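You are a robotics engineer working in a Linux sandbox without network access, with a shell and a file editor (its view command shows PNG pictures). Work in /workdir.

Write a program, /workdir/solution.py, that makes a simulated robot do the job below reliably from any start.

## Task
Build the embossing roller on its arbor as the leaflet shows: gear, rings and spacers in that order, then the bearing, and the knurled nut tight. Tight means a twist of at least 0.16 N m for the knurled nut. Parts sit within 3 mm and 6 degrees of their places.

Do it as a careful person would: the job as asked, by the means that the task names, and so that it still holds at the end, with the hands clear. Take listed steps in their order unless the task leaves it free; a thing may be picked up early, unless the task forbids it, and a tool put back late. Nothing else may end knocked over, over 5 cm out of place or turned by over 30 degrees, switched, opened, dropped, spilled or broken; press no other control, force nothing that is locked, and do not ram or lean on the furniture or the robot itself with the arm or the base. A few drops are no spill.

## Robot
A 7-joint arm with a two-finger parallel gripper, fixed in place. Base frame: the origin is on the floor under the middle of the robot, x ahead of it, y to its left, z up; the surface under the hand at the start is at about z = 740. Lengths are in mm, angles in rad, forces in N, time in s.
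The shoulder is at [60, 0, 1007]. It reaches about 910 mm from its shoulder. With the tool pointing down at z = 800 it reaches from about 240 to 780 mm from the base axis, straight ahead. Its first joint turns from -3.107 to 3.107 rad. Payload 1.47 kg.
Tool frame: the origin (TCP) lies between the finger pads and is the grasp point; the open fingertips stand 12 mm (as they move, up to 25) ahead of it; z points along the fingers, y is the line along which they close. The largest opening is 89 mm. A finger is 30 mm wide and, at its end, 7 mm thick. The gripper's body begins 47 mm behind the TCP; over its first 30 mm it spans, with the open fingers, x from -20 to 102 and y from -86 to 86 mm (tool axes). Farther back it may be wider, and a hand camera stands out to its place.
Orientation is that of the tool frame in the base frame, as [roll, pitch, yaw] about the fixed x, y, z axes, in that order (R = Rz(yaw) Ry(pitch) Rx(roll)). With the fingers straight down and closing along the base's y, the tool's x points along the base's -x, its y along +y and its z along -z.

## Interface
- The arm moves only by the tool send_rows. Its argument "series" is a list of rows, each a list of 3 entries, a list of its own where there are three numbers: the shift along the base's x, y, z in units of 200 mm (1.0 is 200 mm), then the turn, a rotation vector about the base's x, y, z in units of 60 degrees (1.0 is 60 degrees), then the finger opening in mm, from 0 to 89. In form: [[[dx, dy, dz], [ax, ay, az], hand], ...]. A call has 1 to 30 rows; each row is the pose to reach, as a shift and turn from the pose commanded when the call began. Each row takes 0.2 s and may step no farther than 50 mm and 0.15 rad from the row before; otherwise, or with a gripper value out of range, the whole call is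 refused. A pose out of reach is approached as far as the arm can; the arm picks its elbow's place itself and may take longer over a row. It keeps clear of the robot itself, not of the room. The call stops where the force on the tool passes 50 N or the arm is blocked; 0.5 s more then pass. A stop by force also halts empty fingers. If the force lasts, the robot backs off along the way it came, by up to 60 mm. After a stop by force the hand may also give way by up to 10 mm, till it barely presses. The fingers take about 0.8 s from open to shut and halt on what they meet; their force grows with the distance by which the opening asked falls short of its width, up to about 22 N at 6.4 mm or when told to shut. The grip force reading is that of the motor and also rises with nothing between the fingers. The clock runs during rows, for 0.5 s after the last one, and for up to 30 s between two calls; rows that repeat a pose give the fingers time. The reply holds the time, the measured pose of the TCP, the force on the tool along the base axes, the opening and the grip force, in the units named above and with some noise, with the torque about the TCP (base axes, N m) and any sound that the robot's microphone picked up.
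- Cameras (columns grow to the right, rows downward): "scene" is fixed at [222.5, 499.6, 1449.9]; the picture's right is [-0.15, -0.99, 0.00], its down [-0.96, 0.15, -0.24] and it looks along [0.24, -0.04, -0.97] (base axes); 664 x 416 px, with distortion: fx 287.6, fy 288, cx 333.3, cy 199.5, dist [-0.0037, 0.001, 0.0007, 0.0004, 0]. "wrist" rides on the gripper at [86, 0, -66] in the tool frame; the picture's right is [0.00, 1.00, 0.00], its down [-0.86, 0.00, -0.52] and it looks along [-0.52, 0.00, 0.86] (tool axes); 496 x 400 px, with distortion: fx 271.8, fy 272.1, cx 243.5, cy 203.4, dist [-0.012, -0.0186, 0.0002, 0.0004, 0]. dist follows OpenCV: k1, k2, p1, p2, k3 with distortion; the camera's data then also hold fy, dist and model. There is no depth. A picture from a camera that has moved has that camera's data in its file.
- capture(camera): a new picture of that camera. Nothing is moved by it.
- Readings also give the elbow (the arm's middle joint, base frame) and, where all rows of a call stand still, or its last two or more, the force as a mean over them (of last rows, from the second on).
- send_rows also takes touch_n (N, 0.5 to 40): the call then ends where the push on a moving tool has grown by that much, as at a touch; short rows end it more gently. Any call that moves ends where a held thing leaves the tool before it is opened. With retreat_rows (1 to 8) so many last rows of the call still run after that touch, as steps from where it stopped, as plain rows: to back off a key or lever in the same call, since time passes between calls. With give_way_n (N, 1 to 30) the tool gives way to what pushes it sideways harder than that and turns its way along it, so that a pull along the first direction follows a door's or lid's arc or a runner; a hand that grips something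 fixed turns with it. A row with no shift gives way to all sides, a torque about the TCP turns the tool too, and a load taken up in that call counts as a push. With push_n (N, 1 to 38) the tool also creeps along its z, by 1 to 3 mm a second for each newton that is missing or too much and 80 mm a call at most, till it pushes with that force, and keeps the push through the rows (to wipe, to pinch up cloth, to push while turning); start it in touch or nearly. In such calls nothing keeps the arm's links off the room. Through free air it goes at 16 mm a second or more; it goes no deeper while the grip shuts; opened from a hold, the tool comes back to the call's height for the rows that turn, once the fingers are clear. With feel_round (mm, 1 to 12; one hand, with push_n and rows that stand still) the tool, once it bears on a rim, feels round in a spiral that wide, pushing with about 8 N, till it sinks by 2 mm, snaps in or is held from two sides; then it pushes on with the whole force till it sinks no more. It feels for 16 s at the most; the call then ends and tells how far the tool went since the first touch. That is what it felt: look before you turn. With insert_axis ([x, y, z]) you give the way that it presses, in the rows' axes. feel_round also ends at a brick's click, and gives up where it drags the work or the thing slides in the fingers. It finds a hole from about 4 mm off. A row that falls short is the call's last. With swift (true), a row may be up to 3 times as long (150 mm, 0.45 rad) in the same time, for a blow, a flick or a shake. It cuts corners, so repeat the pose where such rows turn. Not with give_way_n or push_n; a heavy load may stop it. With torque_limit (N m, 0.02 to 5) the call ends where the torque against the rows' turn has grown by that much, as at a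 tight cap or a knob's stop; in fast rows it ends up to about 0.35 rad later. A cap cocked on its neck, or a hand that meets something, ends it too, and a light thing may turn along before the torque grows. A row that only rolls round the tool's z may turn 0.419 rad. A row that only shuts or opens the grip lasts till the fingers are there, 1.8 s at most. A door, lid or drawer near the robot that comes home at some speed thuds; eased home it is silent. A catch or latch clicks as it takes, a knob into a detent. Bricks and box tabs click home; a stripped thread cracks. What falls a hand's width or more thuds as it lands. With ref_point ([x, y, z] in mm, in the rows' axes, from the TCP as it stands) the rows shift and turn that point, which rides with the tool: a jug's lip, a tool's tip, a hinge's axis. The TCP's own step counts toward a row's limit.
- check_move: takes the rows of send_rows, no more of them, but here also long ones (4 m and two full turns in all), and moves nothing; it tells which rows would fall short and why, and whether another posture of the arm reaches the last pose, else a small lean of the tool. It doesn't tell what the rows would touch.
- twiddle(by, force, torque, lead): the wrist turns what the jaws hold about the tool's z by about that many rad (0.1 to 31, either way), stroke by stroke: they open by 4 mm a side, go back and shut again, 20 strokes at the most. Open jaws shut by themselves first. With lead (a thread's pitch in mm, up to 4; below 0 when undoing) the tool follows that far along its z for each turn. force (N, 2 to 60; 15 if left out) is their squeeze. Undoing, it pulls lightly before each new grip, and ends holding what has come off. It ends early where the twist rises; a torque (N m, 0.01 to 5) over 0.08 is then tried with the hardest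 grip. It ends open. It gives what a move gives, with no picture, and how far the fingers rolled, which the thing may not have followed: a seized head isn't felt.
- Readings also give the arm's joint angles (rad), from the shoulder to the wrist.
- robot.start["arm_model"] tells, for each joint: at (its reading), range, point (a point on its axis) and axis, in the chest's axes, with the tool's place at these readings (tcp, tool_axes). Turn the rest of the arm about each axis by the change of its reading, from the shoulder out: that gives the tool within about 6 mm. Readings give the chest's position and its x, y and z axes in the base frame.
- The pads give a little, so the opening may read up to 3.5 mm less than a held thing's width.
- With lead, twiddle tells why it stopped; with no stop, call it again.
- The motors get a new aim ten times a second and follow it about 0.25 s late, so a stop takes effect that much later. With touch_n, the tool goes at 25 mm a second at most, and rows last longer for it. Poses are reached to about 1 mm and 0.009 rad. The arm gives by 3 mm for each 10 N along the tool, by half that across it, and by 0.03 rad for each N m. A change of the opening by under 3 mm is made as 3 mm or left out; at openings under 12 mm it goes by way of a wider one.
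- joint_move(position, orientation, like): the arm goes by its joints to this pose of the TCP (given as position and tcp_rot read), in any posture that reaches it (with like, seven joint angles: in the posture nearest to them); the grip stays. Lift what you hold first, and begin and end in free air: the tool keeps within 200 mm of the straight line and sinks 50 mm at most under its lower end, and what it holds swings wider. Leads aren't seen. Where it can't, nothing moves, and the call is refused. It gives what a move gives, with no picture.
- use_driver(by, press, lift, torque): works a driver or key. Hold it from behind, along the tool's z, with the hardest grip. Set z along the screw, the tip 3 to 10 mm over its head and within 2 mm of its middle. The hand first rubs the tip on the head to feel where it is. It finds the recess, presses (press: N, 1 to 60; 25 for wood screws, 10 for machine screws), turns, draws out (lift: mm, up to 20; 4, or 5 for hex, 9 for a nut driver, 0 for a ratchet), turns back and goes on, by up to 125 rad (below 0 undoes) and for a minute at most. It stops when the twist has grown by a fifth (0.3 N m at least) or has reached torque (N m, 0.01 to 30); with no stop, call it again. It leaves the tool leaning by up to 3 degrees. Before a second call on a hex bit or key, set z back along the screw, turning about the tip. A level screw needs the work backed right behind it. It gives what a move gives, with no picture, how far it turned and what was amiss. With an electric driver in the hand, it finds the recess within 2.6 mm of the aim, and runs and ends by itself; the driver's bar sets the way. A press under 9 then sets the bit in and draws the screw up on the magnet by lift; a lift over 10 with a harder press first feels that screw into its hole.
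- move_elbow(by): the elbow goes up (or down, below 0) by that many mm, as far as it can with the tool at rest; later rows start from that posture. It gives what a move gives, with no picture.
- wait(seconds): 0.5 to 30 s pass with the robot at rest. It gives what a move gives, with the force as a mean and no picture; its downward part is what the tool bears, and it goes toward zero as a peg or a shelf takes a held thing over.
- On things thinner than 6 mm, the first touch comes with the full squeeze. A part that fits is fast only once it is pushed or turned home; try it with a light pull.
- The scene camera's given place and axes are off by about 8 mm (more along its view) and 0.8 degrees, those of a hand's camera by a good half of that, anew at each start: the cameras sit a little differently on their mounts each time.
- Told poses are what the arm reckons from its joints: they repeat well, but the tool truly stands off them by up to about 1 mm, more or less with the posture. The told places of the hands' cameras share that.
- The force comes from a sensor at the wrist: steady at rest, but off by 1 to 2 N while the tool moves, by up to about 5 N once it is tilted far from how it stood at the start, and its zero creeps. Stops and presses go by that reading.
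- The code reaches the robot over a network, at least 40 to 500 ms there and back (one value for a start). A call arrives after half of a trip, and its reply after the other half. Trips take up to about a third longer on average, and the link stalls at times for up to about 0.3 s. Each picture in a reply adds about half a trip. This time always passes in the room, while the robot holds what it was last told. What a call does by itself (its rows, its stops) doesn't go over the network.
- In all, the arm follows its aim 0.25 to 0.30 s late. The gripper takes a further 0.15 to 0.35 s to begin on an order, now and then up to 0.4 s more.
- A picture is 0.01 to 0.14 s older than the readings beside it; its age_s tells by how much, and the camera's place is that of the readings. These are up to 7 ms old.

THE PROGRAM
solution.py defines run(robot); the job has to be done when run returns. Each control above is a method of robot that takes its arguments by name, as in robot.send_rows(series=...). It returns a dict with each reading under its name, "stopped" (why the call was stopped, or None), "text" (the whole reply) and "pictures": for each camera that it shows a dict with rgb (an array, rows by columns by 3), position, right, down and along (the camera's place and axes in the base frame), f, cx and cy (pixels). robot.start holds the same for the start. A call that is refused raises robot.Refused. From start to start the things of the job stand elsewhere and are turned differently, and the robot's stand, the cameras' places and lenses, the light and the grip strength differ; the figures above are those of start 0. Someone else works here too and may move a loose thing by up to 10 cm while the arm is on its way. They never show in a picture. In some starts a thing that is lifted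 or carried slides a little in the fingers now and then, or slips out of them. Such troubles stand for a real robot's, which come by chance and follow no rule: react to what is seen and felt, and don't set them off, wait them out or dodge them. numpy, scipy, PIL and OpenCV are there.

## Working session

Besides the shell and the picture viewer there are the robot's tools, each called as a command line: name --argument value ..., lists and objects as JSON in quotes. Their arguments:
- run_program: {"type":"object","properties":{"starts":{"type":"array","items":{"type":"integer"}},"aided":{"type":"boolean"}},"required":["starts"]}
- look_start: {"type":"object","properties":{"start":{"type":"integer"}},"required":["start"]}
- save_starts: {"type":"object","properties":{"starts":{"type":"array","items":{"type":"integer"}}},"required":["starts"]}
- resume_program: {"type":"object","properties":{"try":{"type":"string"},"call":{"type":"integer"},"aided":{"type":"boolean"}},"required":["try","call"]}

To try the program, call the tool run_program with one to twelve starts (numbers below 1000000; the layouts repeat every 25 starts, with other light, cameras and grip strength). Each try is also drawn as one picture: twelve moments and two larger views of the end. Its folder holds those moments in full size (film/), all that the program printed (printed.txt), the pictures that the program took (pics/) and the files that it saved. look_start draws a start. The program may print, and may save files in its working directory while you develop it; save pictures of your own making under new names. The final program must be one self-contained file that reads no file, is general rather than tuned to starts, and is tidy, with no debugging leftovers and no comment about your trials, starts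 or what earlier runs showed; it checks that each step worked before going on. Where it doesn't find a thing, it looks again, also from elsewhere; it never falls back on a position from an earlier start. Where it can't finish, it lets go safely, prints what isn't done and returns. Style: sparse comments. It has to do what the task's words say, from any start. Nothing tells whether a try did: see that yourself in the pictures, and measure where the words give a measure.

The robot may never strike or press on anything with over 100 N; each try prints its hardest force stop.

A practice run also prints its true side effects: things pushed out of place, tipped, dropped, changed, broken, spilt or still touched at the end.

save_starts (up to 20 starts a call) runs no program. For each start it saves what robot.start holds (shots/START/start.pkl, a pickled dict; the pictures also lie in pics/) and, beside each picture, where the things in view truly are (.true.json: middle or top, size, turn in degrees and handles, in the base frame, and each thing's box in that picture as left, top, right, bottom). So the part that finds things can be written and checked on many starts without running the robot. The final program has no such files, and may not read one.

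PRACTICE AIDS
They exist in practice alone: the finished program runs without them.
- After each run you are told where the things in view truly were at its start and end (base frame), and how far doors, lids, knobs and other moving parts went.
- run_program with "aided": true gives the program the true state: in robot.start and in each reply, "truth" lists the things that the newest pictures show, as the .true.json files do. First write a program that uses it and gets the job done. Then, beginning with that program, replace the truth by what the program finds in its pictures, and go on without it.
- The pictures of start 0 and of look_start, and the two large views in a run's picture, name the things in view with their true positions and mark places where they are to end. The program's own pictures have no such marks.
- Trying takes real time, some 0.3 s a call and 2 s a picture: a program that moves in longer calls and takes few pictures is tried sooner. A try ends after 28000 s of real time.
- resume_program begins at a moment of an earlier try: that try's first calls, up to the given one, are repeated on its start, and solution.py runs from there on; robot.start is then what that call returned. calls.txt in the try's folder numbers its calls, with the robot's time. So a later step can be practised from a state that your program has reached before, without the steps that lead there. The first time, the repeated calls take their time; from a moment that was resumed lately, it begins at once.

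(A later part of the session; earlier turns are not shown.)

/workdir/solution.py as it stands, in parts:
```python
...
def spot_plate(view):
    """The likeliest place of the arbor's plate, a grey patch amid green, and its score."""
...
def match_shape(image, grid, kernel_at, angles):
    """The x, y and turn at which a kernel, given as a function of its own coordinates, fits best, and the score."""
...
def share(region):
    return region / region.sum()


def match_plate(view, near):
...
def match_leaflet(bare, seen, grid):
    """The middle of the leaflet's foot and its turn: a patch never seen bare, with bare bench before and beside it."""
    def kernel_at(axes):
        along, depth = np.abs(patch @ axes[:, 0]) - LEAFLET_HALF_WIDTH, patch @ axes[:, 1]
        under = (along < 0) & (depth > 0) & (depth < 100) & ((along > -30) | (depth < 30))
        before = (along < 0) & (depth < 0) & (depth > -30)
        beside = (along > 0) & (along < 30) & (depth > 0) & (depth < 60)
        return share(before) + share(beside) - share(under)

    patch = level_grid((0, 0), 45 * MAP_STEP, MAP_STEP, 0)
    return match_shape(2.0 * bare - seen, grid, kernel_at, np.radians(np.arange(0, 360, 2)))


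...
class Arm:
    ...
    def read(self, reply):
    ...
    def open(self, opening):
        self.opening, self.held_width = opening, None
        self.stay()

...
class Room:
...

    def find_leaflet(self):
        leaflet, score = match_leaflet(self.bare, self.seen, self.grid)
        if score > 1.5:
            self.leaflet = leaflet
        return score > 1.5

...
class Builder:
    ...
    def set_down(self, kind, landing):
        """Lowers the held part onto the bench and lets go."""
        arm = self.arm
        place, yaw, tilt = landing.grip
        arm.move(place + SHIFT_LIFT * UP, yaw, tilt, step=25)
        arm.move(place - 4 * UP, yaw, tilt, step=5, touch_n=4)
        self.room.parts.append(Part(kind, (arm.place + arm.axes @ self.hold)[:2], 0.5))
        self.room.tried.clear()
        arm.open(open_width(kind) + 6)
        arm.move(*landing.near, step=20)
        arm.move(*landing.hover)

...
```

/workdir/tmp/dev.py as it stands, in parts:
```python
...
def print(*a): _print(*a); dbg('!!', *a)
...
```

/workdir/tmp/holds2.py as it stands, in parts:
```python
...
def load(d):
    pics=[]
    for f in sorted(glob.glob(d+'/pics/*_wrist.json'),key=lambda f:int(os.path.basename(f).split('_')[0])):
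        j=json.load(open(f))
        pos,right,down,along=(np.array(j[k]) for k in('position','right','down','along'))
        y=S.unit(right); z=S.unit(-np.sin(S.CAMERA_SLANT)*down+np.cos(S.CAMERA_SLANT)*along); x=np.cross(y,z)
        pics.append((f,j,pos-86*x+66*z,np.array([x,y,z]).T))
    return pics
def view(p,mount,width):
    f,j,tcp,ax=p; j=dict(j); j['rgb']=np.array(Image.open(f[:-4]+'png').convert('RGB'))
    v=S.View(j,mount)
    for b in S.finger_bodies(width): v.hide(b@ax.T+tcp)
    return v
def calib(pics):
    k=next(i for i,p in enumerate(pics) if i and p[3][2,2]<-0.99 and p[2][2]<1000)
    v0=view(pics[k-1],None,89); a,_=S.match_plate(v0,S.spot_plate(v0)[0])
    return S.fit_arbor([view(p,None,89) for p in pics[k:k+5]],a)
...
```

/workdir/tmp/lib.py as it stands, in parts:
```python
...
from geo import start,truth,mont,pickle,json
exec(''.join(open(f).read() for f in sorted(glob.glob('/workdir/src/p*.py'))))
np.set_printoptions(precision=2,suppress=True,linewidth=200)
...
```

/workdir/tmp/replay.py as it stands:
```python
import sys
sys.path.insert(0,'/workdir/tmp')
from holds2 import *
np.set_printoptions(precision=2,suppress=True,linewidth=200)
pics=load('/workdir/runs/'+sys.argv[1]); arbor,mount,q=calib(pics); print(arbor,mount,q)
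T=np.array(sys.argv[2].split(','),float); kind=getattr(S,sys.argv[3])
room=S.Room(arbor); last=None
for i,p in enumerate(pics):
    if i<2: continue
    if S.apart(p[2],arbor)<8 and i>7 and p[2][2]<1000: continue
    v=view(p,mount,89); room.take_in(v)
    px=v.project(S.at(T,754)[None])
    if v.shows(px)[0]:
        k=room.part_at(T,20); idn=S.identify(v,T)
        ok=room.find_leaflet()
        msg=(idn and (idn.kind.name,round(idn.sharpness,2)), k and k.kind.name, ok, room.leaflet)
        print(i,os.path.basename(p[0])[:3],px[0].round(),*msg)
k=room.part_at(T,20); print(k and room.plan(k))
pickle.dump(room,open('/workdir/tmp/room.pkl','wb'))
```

View /workdir/tmp/map.png

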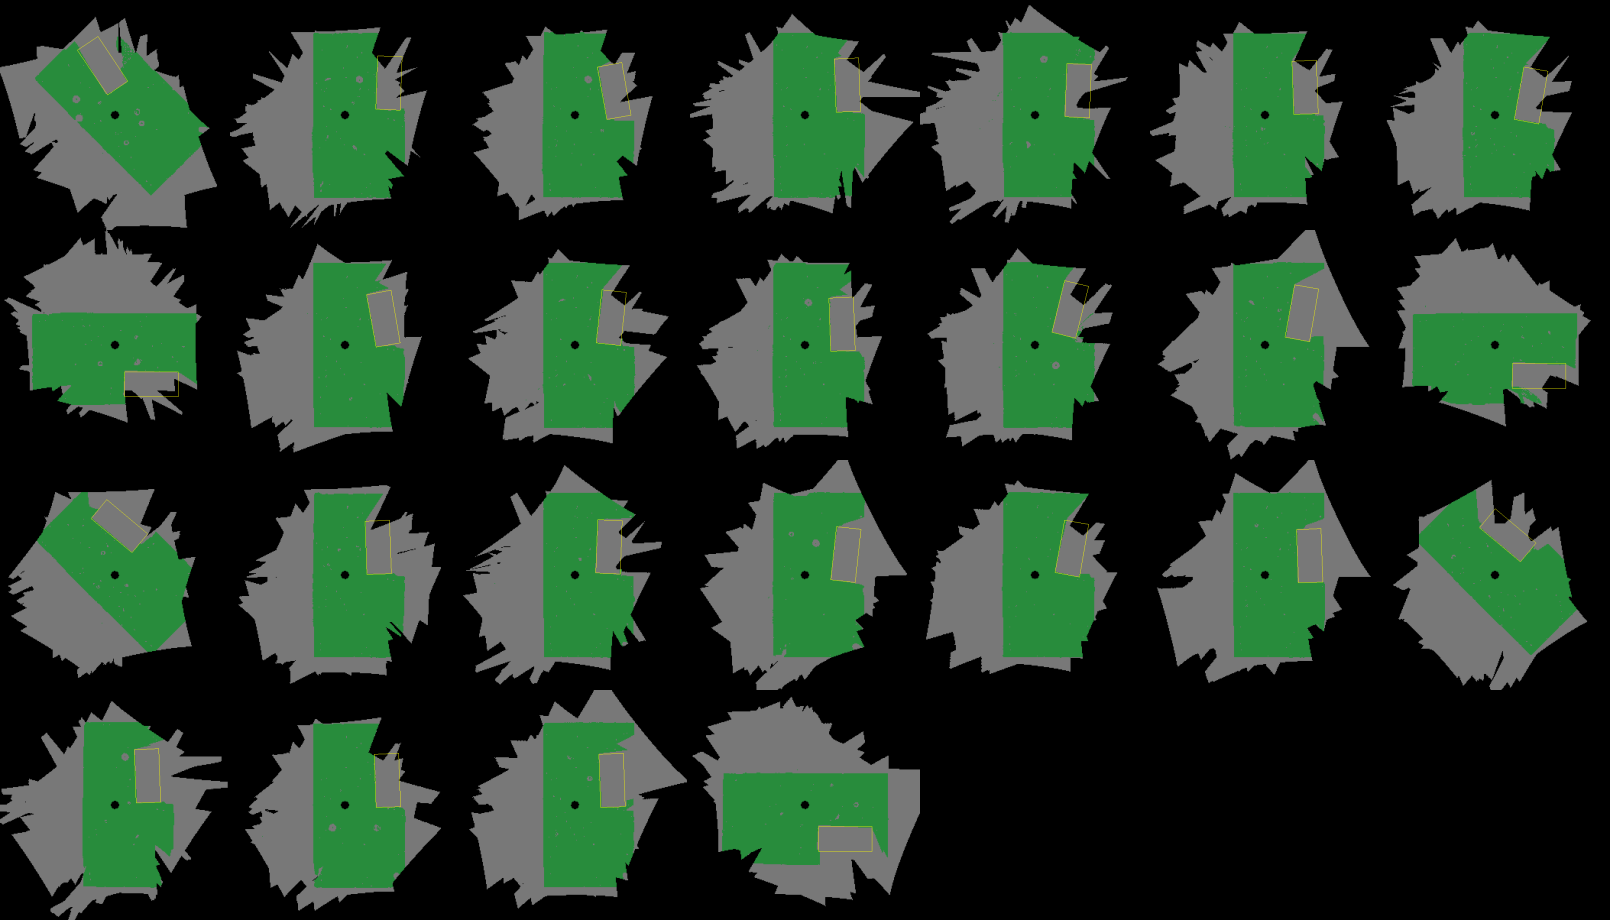

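```bash
cd /workdir && python - <<'E'
p='src/p3_fit.py'
import glob
for p in glob.glob('src/p*.py'):
    s=open(p).read(); s0=s
    s=s.replace("""        under = (along < 0) & (depth > 0) & (depth < 100) & ((along > -30) | (depth < 30))
""","""        under = (along < 0) & (depth > 0) & (depth < 150)
        border = under & (depth < 100) & ((along > -30) | (depth < 30))
""")
    s=s.replace("return share(before) + share(beside) - share(under)","return share(before) + share(beside) - share(border) - share(under)")
    s=s.replace("match_shape(2.0 * bare - seen, grid","match_shape(bare + 0.25 * ~seen, grid")
    s=s.replace("""        if score > 1.5:
            self.leaflet = leaflet
        return score > 1.5""","""        if score > 1.15:
            self.leaflet = leaflet
        return score > 1.3""")
    s=s.replace("""    def find_leaflet(self):
""","""    def find_leaflet(self):
        \"\"\"Places the leaflet by the map as it now stands; True if the match is a clear one.\"\"\"
""")
    s=s.replace("""        self.room.tried.clear()
        self.room.find_leaflet()
        for _ in range(12):
""","""        self.room.tried.clear()
        for _ in range(12):
            self.room.find_leaflet()
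""")
    if s!=s0: open(p,'w').write(s); print(p)
E
cat src/p*.py > solution.py; diff <(cat tmp/v3/p*.py) solution.py; python tmp/replay.py 018_start300 22,589 BLUE | awk '{print $(NF-2),$(NF-1),$NF}' | sort | uniq -c | cut -c1-100
cat > tmp/qual.py <<'E'
import sys
sys.path.insert(0,'/workdir/tmp')
from holds2 import *
from multiprocessing import Pool
cv2.setNumThreads(1)
def one(d):
    pics=load(d); k=next(i for i,p in enumerate(pics) if i and p[3][2,2]<-0.99 and p[2][2]<1000)
    v0=view(pics[k-1],None,89); a,sc=S.match_plate(v0,S.spot_plate(v0)[0])
    return k,round(sc,2),round(calib(pics)[2],2)
with Pool(2) as P: R=np.array(P.map(one,sorted(sum([glob.glob('/workdir/runs/'+a) for a in sys.argv[1:]],[]))))
print('first views',np.bincount(R[:,0].astype(int)),'plate',np.sort(R[:,1])[:6],'quality',np.sort(R[:,2])[:6])
E
python tmp/qual.py '013_*' '015_*' '017_*' '018_*'
```

```text
src/p2_view.py
src/p7_room.py
src/p8_job.py
190c190,191
<         under = (along < 0) & (depth > 0) & (depth < 100) & ((along > -30) | (depth < 30))
---
>         under = (along < 0) & (depth > 0) & (depth < 150)
>         border = under & (depth < 100) & ((along > -30) | (depth < 30))
193c194
<         return share(before) + share(beside) - share(under)
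---
>         return share(before) + share(beside) - share(border) - share(under)
196c197
<     return match_shape(2.0 * bare - seen, grid, kernel_at, np.radians(np.arange(0, 360, 2)))
---
>     return match_shape(bare + 0.25 * ~seen, grid, kernel_at, np.radians(np.arange(0, 360, 2)))
650a652
>         """Places the leaflet by the map as it now stands; True if the match is a clear one."""
652c654
<         if score > 1.5:
---
>         if score > 1.15:
654c656
<         return score > 1.5
---
>         return score > 1.3
779a782
>         self.sags = [0.0, 0.0]
1055c1058,1061
<         if score < 0.4 or abs(loose[2] - expected[2]) > 2.5 or apart(centre, expected) > 4:
---
>         # The camera's own error in height is what the recent readings have in common.
>         self.sags.append(expected[2] - loose[2])
>         sag = self.sags[-1] - np.median(self.sags[-5:])
>         if score < (0.3 if kind is GEAR else 0.4) or not -4 < sag < 2.5 or apart(centre, expected) > 4:
1154d1159
<         self.room.find_leaflet()
1155a1161
>             self.room.find_leaflet()
      1 0. ] 0.7854077253218884
      2 [145.25 801.58 5.27]
     29 [151.25 801.58 5.27]
      1 np.float64(1.6347266956978357), 0), room=np.float64(78.11395160225572))
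first views [ 0  0 48] plate [0.71 0.71 0.76 0.76 0.79 0.79] quality [0.69 0.72 0.72 0.74 0.75 0.76]
```

run_program --starts '[300,425,401,403,406,407,409,411,413,415,416,424]'

```text
start 300: the program ran to its end; ended at 623 s after 313 calls; force stops 0; side effects: none; picture: runs/019_start300/film.png
truly, at the start (base frame, mm): drive gear middle [503.0, 169.0, 746.0], turned 95.0 degrees; brass dot ring middle [45.0, 440.0, 747.0], turned -132.0 degrees; black spacer middle [415.0, 250.0, 744.0], turned 131.0 degrees; steel quilting ring middle [497.0, 491.0, 747.0], turned -142.0 degrees; red spacer middle [217.0, 426.0, 744.0], turned 76.0 degrees; blued wave ring middle [22.0, 589.0, 747.0], turned 164.0 degrees; red spacer middle [534.0, 401.0, 744.0], turned 145.0 degrees; steel quilting ring middle [357.0, 579.0, 747.0], turned -4.0 degrees; black spacer middle [156.0, 521.0, 744.0], turned 145.0 degrees; brass dot ring middle [401.0, 387.0, 747.0], turned -55.0 degrees; ball bearing middle [341.0, 320.0, 745.0], turned 119.0 degrees; knurled nut middle [206.0, 563.0, 747.0], turned 39.0 degrees
truly, at the end (base frame, mm): drive gear middle [325.0, 467.0, 786.0], turned 135.0 degrees; brass dot ring middle [325.0, 467.0, 891.0], turned -165.0 degrees; steel quilting ring middle [325.0, 467.0, 868.0], turned -105.0 degrees; blued wave ring middle [325.0, 467.0, 845.0], turned 136.0 degrees; steel quilting ring middle [325.0, 467.0, 822.0], turned 75.0 degrees; brass dot ring middle [326.0, 467.0, 799.0], turned -45.0 degrees; ball bearing middle [326.0, 467.0, 903.0], turned 131.0 degrees; knurled nut middle [325.0, 467.0, 916.0], turned 11.0 degrees
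brass dot ring: it has slid in the fingers
brass dot ring: it has slid in the fingers
The roller is built and its nut is tight.

start 425: the program ran to its end; ended at 658 s after 291 calls; force stops 0; side effects: none; picture: runs/019_start425/film.png
truly, at the start (base frame, mm): drive gear middle [503.0, 169.0, 746.0], turned 95.0 degrees; brass dot ring middle [45.0, 440.0, 747.0], turned -132.0 degrees; black spacer middle [415.0, 250.0, 744.0], turned 131.0 degrees; steel quilting ring middle [497.0, 491.0, 747.0], turned -142.0 degrees; red spacer middle [217.0, 426.0, 744.0], turned 76.0 degrees; blued wave ring middle [22.0, 589.0, 747.0], turned 164.0 degrees; red spacer middle [534.0, 401.0, 744.0], turned 145.0 degrees; steel quilting ring middle [357.0, 579.0, 747.0], turned -4.0 degrees; black spacer middle [156.0, 521.0, 744.0], turned 145.0 degrees; brass dot ring middle [401.0, 387.0, 747.0], turned -55.0 degrees; ball bearing middle [341.0, 320.0, 745.0], turned 119.0 degrees; knurled nut middle [206.0, 563.0, 747.0], turned 39.0 degrees
truly, at the end (base frame, mm): drive gear middle [325.0, 467.0, 786.0], turned 134.0 degrees; brass dot ring middle [325.0, 467.0, 891.0], turned -166.0 degrees; black spacer middle [325.0, 467.0, 879.0], turned 135.0 degrees; steel quilting ring middle [325.0, 467.0, 868.0], turned -104.0 degrees; red spacer middle [326.0, 467.0, 833.0], turned 75.0 degrees; blued wave ring middle [325.0, 467.0, 845.0], turned 135.0 degrees; red spacer middle [325.0, 467.0, 856.0], turned 137.0 degrees; steel quilting ring middle [326.0, 467.0, 822.0], turned 75.0 degrees; black spacer middle [326.0, 467.0, 810.0], turned 135.0 degrees; brass dot ring middle [325.0, 466.0, 799.0], turned 15.0 degrees; ball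 bearing middle [325.0, 467.0, 903.0], turned 131.0 degrees; knurled nut middle [325.0, 467.0, 916.0], turned 11.0 degrees
The roller is built and its nut is tight.

start 401: the program ran to its end; ended at 630 s after 323 calls; force stops 0; side effects: none; picture: runs/019_start401/film.png
truly, at the start (base frame, mm): drive gear middle [654.0, 283.0, 746.0], turned -116.0 degrees; brass dot ring middle [332.0, 615.0, 747.0], turned -133.0 degrees; black spacer middle [292.0, 280.0, 744.0], turned -178.0 degrees; steel quilting ring middle [533.0, 91.0, 747.0], turned -94.0 degrees; red spacer middle [567.0, 517.0, 744.0], turned 145.0 degrees; blued wave ring middle [573.0, 627.0, 747.0], turned -123.0 degrees; red spacer middle [418.0, 70.0, 744.0], turned -45.0 degrees; steel quilting ring middle [363.0, 252.0, 747.0], turned -4.0 degrees; black spacer middle [456.0, 490.0, 744.0], turned -36.0 degrees; brass dot ring middle [275.0, 439.0, 747.0], turned 148.0 degrees; ball bearing middle [328.0, 184.0, 745.0], turned -128.0 degrees; knurled nut middle [528.0, 443.0, 747.0], turned -58.0 degrees
truly, at the end (base frame, mm): drive gear middle [460.0, 350.0, 786.0], turned -90.0 degrees; brass dot ring middle [460.0, 350.0, 891.0], turned -151.0 degrees; steel quilting ring middle [460.0, 350.0, 868.0], turned -90.0 degrees; blued wave ring middle [460.0, 350.0, 845.0], turned -150.0 degrees; steel quilting ring middle [459.0, 350.0, 822.0], turned 30.0 degrees; brass dot ring middle [460.0, 350.0, 799.0], turned 150.0 degrees; ball bearing middle [460.0, 351.0, 903.0], turned -121.0 degrees; knurled nut middle [460.0, 350.0, 916.0], turned -54.0 degrees
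brass dot ring: it has slid in the fingers
The roller is built and its nut is tight.

start 403: the program ran to its end; ended at 581 s after 288 calls; force stops 0; side effects: none; picture: runs/019_start403/film.png
truly, at the start (base frame, mm): drive gear middle [657.0, 95.0, 746.0], turned 110.0 degrees; brass dot ring middle [323.0, 123.0, 747.0], turned 19.0 degrees; black spacer middle [413.0, 320.0, 744.0], turned -114.0 degrees; steel quilting ring middle [526.0, 0.0, 747.0], turned -110.0 degrees; red spacer middle [538.0, 552.0, 744.0], turned -151.0 degrees; blued wave ring middle [442.0, 641.0, 747.0], turned 1.0 degrees; red spacer middle [411.0, -87.0, 744.0], turned 14.0 degrees; steel quilting ring middle [633.0, 198.0, 747.0], turned -61.0 degrees; black spacer middle [539.0, 425.0, 744.0], turned -89.0 degrees; brass dot ring middle [638.0, 286.0, 747.0], turned -75.0 degrees; ball bearing middle [279.0, 247.0, 745.0], turned 91.0 degrees; knurled nut middle [414.0, 42.0, 747.0], turned -135.0 degrees
truly, at the end (base frame, mm): drive gear middle [460.0, 200.0, 786.0], turned 151.0 degrees; brass dot ring middle [460.0, 200.0, 799.0], turned 30.0 degrees; steel quilting ring middle [460.0, 200.0, 868.0], turned -91.0 degrees; blued wave ring middle [460.0, 200.0, 845.0], turned -29.0 degrees; steel quilting ring middle [460.0, 200.0, 822.0], turned -89.0 degrees; brass dot ring middle [460.0, 200.0, 891.0], turned 149.0 degrees; ball bearing middle [460.0, 200.0, 903.0], turned 70.0 degrees; knurled nut middle [460.0, 200.0, 916.0], turned -112.0 degrees
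The roller is built and its nut is tight.

start 406: the program ran to its end; ended at 744 s after 324 calls; force stops 0; side effects: none; picture: runs/019_start406/film.png
truly, at the start (base frame, mm): drive gear middle [737.0, 2.0, 746.0], turned 37.0 degrees; brass dot ring middle [560.0, 371.0, 747.0], turned -147.0 degrees; black spacer middle [561.0, 65.0, 744.0], turned -75.0 degrees; steel quilting ring middle [532.0, -134.0, 747.0], turned -13.0 degrees; red spacer middle [437.0, 501.0, 744.0], turned 147.0 degrees; blued wave ring middle [580.0, 182.0, 747.0], turned 136.0 degrees; red spacer middle [658.0, 94.0, 744.0], turned -139.0 degrees; steel quilting ring middle [454.0, 131.0, 747.0], turned -81.0 degrees; black spacer middle [362.0, 321.0, 744.0], turned -78.0 degrees; brass dot ring middle [319.0, 22.0, 747.0], turned -60.0 degrees; ball bearing middle [568.0, 526.0, 745.0], turned 26.0 degrees; knurled nut middle [342.0, 106.0, 747.0], turned 0.0 degrees
truly, at the end (base frame, mm): drive gear middle [510.0, 250.0, 786.0], turned 90.0 degrees; brass dot ring middle [510.0, 250.0, 799.0], turned -150.0 degrees; steel quilting ring middle [510.0, 250.0, 868.0], turned 30.0 degrees; blued wave ring middle [510.0, 250.0, 845.0], turned 149.0 degrees; steel quilting ring middle [510.0, 250.0, 822.0], turned -31.0 degrees; brass dot ring middle [510.0, 250.0, 891.0], turned -30.0 degrees; ball bearing middle [510.0, 250.0, 903.0], turned 11.0 degrees; knurled nut middle [510.0, 250.0, 916.0], turned 17.0 degrees; leaflet middle [796.0, 411.0, 873.0], turned -101.0 degrees
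red spacer: it slipped out of the fingers
knurled nut: it has slid in the fingers
The roller is built and its nut is tight.

start 407: the program ran to its end; ended at 728 s after 351 calls; force stops 0; side effects: none; picture: runs/019_start407/film.png
truly, at the start (base frame, mm): drive gear middle [368.0, -385.0, 746.0], turned -139.0 degrees; brass dot ring middle [371.0, -589.0, 747.0], turned -153.0 degrees; black spacer middle [286.0, -605.0, 744.0], turned -93.0 degrees; steel quilting ring middle [224.0, -324.0, 747.0], turned -121.0 degrees; red spacer middle [522.0, -497.0, 744.0], turned 150.0 degrees; blued wave ring middle [568.0, -593.0, 747.0], turned -122.0 degrees; red spacer middle [174.0, -469.0, 744.0], turned -44.0 degrees; steel quilting ring middle [341.0, -270.0, 747.0], turned -123.0 degrees; black spacer middle [496.0, -419.0, 744.0], turned 42.0 degrees; brass dot ring middle [268.0, -461.0, 747.0], turned 93.0 degrees; ball bearing middle [475.0, -285.0, 745.0], turned -54.0 degrees; knurled nut middle [568.0, -404.0, 747.0], turned 52.0 degrees
truly, at the end (base frame, mm): drive gear middle [400.0, -460.0, 786.0], turned -120.0 degrees; brass dot ring middle [400.0, -460.0, 891.0], turned -120.0 degrees; steel quilting ring middle [400.0, -460.0, 868.0], turned -119.0 degrees; blued wave ring middle [400.0, -460.0, 845.0], turned -120.0 degrees; steel quilting ring middle [400.0, -460.0, 822.0], turned -120.0 degrees; brass dot ring middle [400.0, -460.0, 799.0], turned 120.0 degrees; ball bearing middle [400.0, -460.0, 903.0], turned -48.0 degrees; knurled nut middle [400.0, -460.0, 916.0], turned 33.0 degrees
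blued wave ring: it has slid in the fingers
blued wave ring: it slipped out of the fingers
ball bearing: it slipped out of the fingers
ball bearing: it slipped out of the fingers
The roller is built and its nut is tight.

start 409: the program ran to its end; ended at 1011 s after 472 calls; force stops 0; side effects: none; picture: runs/019_start409/film.png
truly, at the start (base frame, mm): drive gear middle [435.0, 36.0, 746.0], turned -137.0 degrees; brass dot ring middle [319.0, 386.0, 747.0], turned 162.0 degrees; black spacer middle [509.0, -150.0, 744.0], turned -117.0 degrees; steel quilting ring middle [612.0, 214.0, 747.0], turned 59.0 degrees; red spacer middle [512.0, 384.0, 744.0], turned -9.0 degrees; blued wave ring middle [414.0, 583.0, 747.0], turned 109.0 degrees; red spacer middle [612.0, 107.0, 744.0], turned 8.0 degrees; steel quilting ring middle [622.0, 350.0, 747.0], turned -86.0 degrees; black spacer middle [401.0, 389.0, 744.0], turned 125.0 degrees; brass dot ring middle [610.0, -12.0, 747.0], turned 162.0 degrees; ball bearing middle [437.0, 138.0, 745.0], turned 50.0 degrees; knurled nut middle [427.0, -59.0, 747.0], turned -73.0 degrees
truly, at the end (base frame, mm): drive gear middle [510.0, 250.0, 786.0], turned -90.0 degrees; brass dot ring middle [510.0, 250.0, 799.0], turned 151.0 degrees; steel quilting ring middle [510.0, 250.0, 822.0], turned 91.0 degrees; blued wave ring middle [510.0, 250.0, 845.0], turned 90.0 degrees; steel quilting ring middle [510.0, 250.0, 868.0], turned 150.0 degrees; brass dot ring middle [510.0, 250.0, 891.0], turned -151.0 degrees; ball bearing middle [510.0, 251.0, 903.0], turned 59.0 degrees; knurled nut middle [510.0, 250.0, 916.0], turned -7.0 degrees; leaflet middle [799.0, 467.0, 873.0],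 turned -98.0 degrees
steel quilting ring: it slipped out of the fingers
red spacer: it slipped out of the fingers
red spacer: it slipped out of the fingers
black spacer: it has slid in the fingers
black spacer: it slipped out of the fingers
black spacer: it slipped out of the fingers
black spacer: it slipped out of the fingers
knurled nut: it slipped out of the fingers
The roller is built and its nut is tight.

start 411: the program ran to its end; ended at 657 s after 318 calls; force stops 0; side effects: none; picture: runs/019_start411/film.png
truly, at the start (base frame, mm): drive gear middle [561.0, 376.0, 746.0], turned -26.0 degrees; brass dot ring middle [469.0, 410.0, 747.0], turned 172.0 degrees; black spacer middle [405.0, 173.0, 744.0], turned 95.0 degrees; steel quilting ring middle [490.0, -192.0, 747.0], turned -176.0 degrees; red spacer middle [387.0, 290.0, 744.0], turned 15.0 degrees; blued wave ring middle [562.0, 521.0, 747.0], turned 85.0 degrees; red spacer middle [583.0, 109.0, 744.0], turned 43.0 degrees; steel quilting ring middle [383.0, 407.0, 747.0], turned 121.0 degrees; black spacer middle [603.0, 180.0, 744.0], turned 85.0 degrees; brass dot ring middle [673.0, 92.0, 747.0], turned 118.0 degrees; ball bearing middle [363.0, 492.0, 745.0], turned -19.0 degrees; knurled nut middle [398.0, 29.0, 747.0], turned 18.0 degrees
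truly, at the end (base frame, mm): drive gear middle [510.0, 250.0, 786.0], turned -30.0 degrees; brass dot ring middle [510.0, 250.0, 799.0], turned 150.0 degrees; black spacer middle [510.0, 250.0, 879.0], turned 91.0 degrees; steel quilting ring middle [510.0, 251.0, 868.0], turned -150.0 degrees; blued wave ring middle [510.0, 250.0, 845.0], turned 90.0 degrees; red spacer middle [510.0, 250.0, 856.0], turned 90.0 degrees; steel quilting ring middle [510.0, 250.0, 822.0], turned 90.0 degrees; brass dot ring middle [509.0, 250.0, 891.0], turned 150.0 degrees; ball bearing middle [510.0, 250.0, 903.0], turned -49.0 degrees; knurled nut middle [510.0, 250.0, 916.0], turned 43.0 degrees
brass dot ring: it slipped out of the fingers
brass dot ring: it slipped out of the fingers
The roller is built and its nut is tight.

start 413: the program ran to its end; ended at 571 s after 279 calls; force stops 0; side effects: none; picture: runs/019_start413/film.png
truly, at the start (base frame, mm): drive gear middle [283.0, -218.0, 746.0], turned 34.0 degrees; brass dot ring middle [441.0, -293.0, 747.0], turned -140.0 degrees; black spacer middle [64.0, -522.0, 744.0], turned -116.0 degrees; steel quilting ring middle [133.0, -626.0, 747.0], turned 152.0 degrees; red spacer middle [342.0, -303.0, 744.0], turned -7.0 degrees; blued wave ring middle [757.0, -322.0, 747.0], turned 24.0 degrees; red spacer middle [182.0, -481.0, 744.0], turned -20.0 degrees; steel quilting ring middle [499.0, -432.0, 747.0], turned 138.0 degrees; black spacer middle [210.0, -376.0, 744.0], turned -178.0 degrees; brass dot ring middle [381.0, -548.0, 747.0], turned -40.0 degrees; ball bearing middle [571.0, -352.0, 745.0], turned 66.0 degrees; knurled nut middle [94.0, -287.0, 747.0], turned -99.0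 degrees
truly, at the end (base frame, mm): drive gear middle [350.0, -410.0, 786.0], turned 0.0 degrees; brass dot ring middle [350.0, -410.0, 891.0], turned 179.0 degrees; steel quilting ring middle [350.0, -410.0, 868.0], turned -180.0 degrees; blued wave ring middle [350.0, -410.0, 845.0], turned 1.0 degrees; steel quilting ring middle [350.0, -410.0, 822.0], turned 121.0 degrees; brass dot ring middle [350.0, -410.0, 799.0], turned -59.0 degrees; ball bearing middle [350.0, -410.0, 903.0], turned 46.0 degrees; knurled nut middle [350.0, -410.0, 916.0], turned -70.0 degrees
The roller is built and its nut is tight.

start 415: the program ran to its end; ended at 650 s after 272 calls; force stops 0; side effects: none; picture: runs/019_start415/film.png
truly, at the start (base frame, mm): drive gear middle [670.0, 259.0, 746.0], turned -166.0 degrees; brass dot ring middle [601.0, 550.0, 747.0], turned -149.0 degrees; black spacer middle [363.0, 319.0, 744.0], turned 75.0 degrees; steel quilting ring middle [523.0, -11.0, 747.0], turned 65.0 degrees; red spacer middle [391.0, 210.0, 744.0], turned -25.0 degrees; blued wave ring middle [559.0, 242.0, 747.0], turned 170.0 degrees; red spacer middle [423.0, 75.0, 744.0], turned 146.0 degrees; steel quilting ring middle [608.0, 409.0, 747.0], turned -127.0 degrees; black spacer middle [394.0, 566.0, 744.0], turned -47.0 degrees; brass dot ring middle [475.0, 203.0, 747.0], turned 76.0 degrees; ball bearing middle [467.0, 548.0, 745.0], turned 118.0 degrees; knurled nut middle [384.0, 428.0, 747.0], turned 112.0 degrees
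truly, at the end (base frame, mm): drive gear middle [510.0, 350.0, 786.0], turned -150.0 degrees; brass dot ring middle [510.0, 350.0, 891.0], turned -151.0 degrees; steel quilting ring middle [510.0, 350.0, 868.0], turned 90.0 degrees; blued wave ring middle [510.0, 350.0, 845.0], turned 150.0 degrees; steel quilting ring middle [510.0, 350.0, 822.0], turned 90.0 degrees; brass dot ring middle [510.0, 350.0, 799.0], turned 90.0 degrees; ball bearing middle [510.0, 350.0, 903.0], turned 102.0 degrees; knurled nut middle [510.0, 350.0, 916.0], turned 102.0 degrees; leaflet middle [773.0, 569.0, 873.0], turned -89.0 degrees
The roller is built and its nut is tight.

start 416: the program ran to its end; ended at 588 s after 301 calls; force stops 0; side effects: none; picture: runs/019_start416/film.png
truly, at the start (base frame, mm): drive gear middle [350.0, 62.0, 746.0], turned 156.0 degrees; brass dot ring middle [304.0, 191.0, 747.0], turned -75.0 degrees; black spacer middle [383.0, -53.0, 744.0], turned 86.0 degrees; steel quilting ring middle [563.0, -64.0, 747.0], turned 146.0 degrees; red spacer middle [503.0, 469.0, 744.0], turned -178.0 degrees; blued wave ring middle [534.0, 689.0, 747.0], turned 87.0 degrees; red spacer middle [558.0, 39.0, 744.0], turned 48.0 degrees; steel quilting ring middle [471.0, 600.0, 747.0], turned 113.0 degrees; black spacer middle [330.0, 395.0, 744.0], turned 142.0 degrees; brass dot ring middle [446.0, 144.0, 747.0], turned -119.0 degrees; ball bearing middle [444.0, 344.0, 745.0], turned 138.0 degrees; knurled nut middle [552.0, 374.0, 747.0], turned -65.0 degrees
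truly, at the end (base frame, mm): drive gear middle [510.0, 250.0, 786.0], turned 150.0 degrees; brass dot ring middle [510.0, 250.0, 891.0], turned -90.0 degrees; black spacer middle [510.0, 250.0, 879.0], turned 149.0 degrees; steel quilting ring middle [510.0, 250.0, 822.0], turned -150.0 degrees; red spacer middle [510.0, 250.0, 856.0], turned 151.0 degrees; blued wave ring middle [510.0, 250.0, 845.0], turned 91.0 degrees; red spacer middle [510.0, 250.0, 833.0], turned 91.0 degrees; steel quilting ring middle [510.0, 250.0, 868.0], turned 90.0 degrees; black spacer middle [510.0, 250.0, 810.0], turned 150.0 degrees; brass dot ring middle [510.0, 250.0, 799.0], turned -91.0 degrees; ball bearing middle [510.0, 250.0, 903.0], turned 80.0 degrees; knurled nut middle [510.0, 250.0, 916.0], turned -67.0 degrees; leaflet middle [776.0, 470.0, 873.0], turned -94.0 degrees
The roller is built and its nut is tight.

start 424: the program ran to its end; ended at 560 s after 294 calls; force stops 0; side effects: none; picture: runs/019_start424/film.png
truly, at the start (base frame, mm): drive gear middle [158.0, -267.0, 746.0], turned 57.0 degrees; brass dot ring middle [632.0, -374.0, 747.0], turned 112.0 degrees; black spacer middle [354.0, -219.0, 744.0], turned -94.0 degrees; steel quilting ring middle [367.0, -557.0, 747.0], turned -3.0 degrees; red spacer middle [394.0, -299.0, 744.0], turned -132.0 degrees; blued wave ring middle [644.0, -494.0, 747.0], turned -12.0 degrees; red spacer middle [200.0, -589.0, 744.0], turned 49.0 degrees; steel quilting ring middle [488.0, -516.0, 747.0], turned 179.0 degrees; black spacer middle [798.0, -406.0, 744.0], turned 74.0 degrees; brass dot ring middle [110.0, -399.0, 747.0], turned 157.0 degrees; ball bearing middle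 [608.0, -260.0, 745.0], turned -108.0 degrees; knurled nut middle [220.0, -481.0, 747.0], turned 162.0 degrees
truly, at the end (base frame, mm): drive gear middle [400.0, -410.0, 786.0], turned 60.0 degrees; brass dot ring middle [400.0, -410.0, 799.0], turned 119.0 degrees; steel quilting ring middle [400.0, -410.0, 868.0], turned 0.0 degrees; blued wave ring middle [400.0, -410.0, 845.0], turned -1.0 degrees; steel quilting ring middle [400.0, -410.0, 822.0], turned 60.0 degrees; brass dot ring middle [400.0, -410.0, 891.0], turned -180.0 degrees; ball bearing middle [400.0, -410.0, 903.0], turned -133.0 degrees; knurled nut middle [400.0, -410.0, 916.0], turned -176.0 degrees
The roller is built and its nut is tight.
```

```bash
cd /workdir && mkdir -p tmp/v4 && cp src/p*.py tmp/v4/ && python tmp/holds3.py '019_start300' '019_start401' '019_start406' '019_start407' '019_start409'; python - <<'E'
import pickle
for d,m,out in pickle.load(open('/workdir/tmp/holds.pkl','rb')): print(d,'x',' '.join('%.1f'%(o[4][0]) for o in out))
E
```

```text
300 mz-4.7 dri-0.0 dri-0.8 bra0.2 bla0.5 ste-0.0 red0.7 blu0.9 red0.9 ste0.4 bla0.9 bra3.6 bra0.7 bal-0.1 knu0.1
401 mz-1.3 dri0.1 bra5.6 bra-0.9 bla-1.7 ste-0.5 red-0.3 blu-2.2 red-0.7 ste-0.1 bla-2.5 bra-1.8 bal-1.9 knu0.1
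406 mz-3.1 dri-0.7 bra-1.2 bla-0.3 ste-0.9 red-0.0 blu-0.8 red-1.1 ste0.3 bla-0.9 bra-0.6 bal-1.7 knu2.9 knu-0.8
407 mz9.4 dri0.1 bra0.0 bla-2.4 ste-1.4 red-2.1 blu2.8 blu-1.1 red-0.6 ste-2.4 bla-2.2 bra-0.9 bal-2.4 knu-1.5
409 mz1.1 dri1.3 bra-0.4 bla-0.2 ste-0.6 red-1.1 blu1.2 red-0.2 ste1.0 bla-0.8 bra-0.9 bal-1.8 knu-0.2
300 x 0.6 3.0 -0.3 1.3 -0.6 0.6 0.9 0.3 1.5 -0.2 2.8 0.8 0.6 -0.3
401 x -0.8 8.9 -0.1 0.1 0.8 -0.9 -0.8 0.5 0.9 -2.5 -1.4 0.4 0.2
406 x -0.9 -0.9 0.4 -0.0 -0.1 -1.4 -0.8 1.0 0.5 0.6 -0.4 3.9 -0.3
407 x 2.0 1.3 -1.7 0.5 -2.5 4.2 0.7 0.8 -0.7 -0.4 -0.6 -1.5 -1.4
409 x 1.2 0.7 0.2 -0.8 -0.2 0.4 -0.6 0.4 -0.2 -0.7 -0.8 0.0
```

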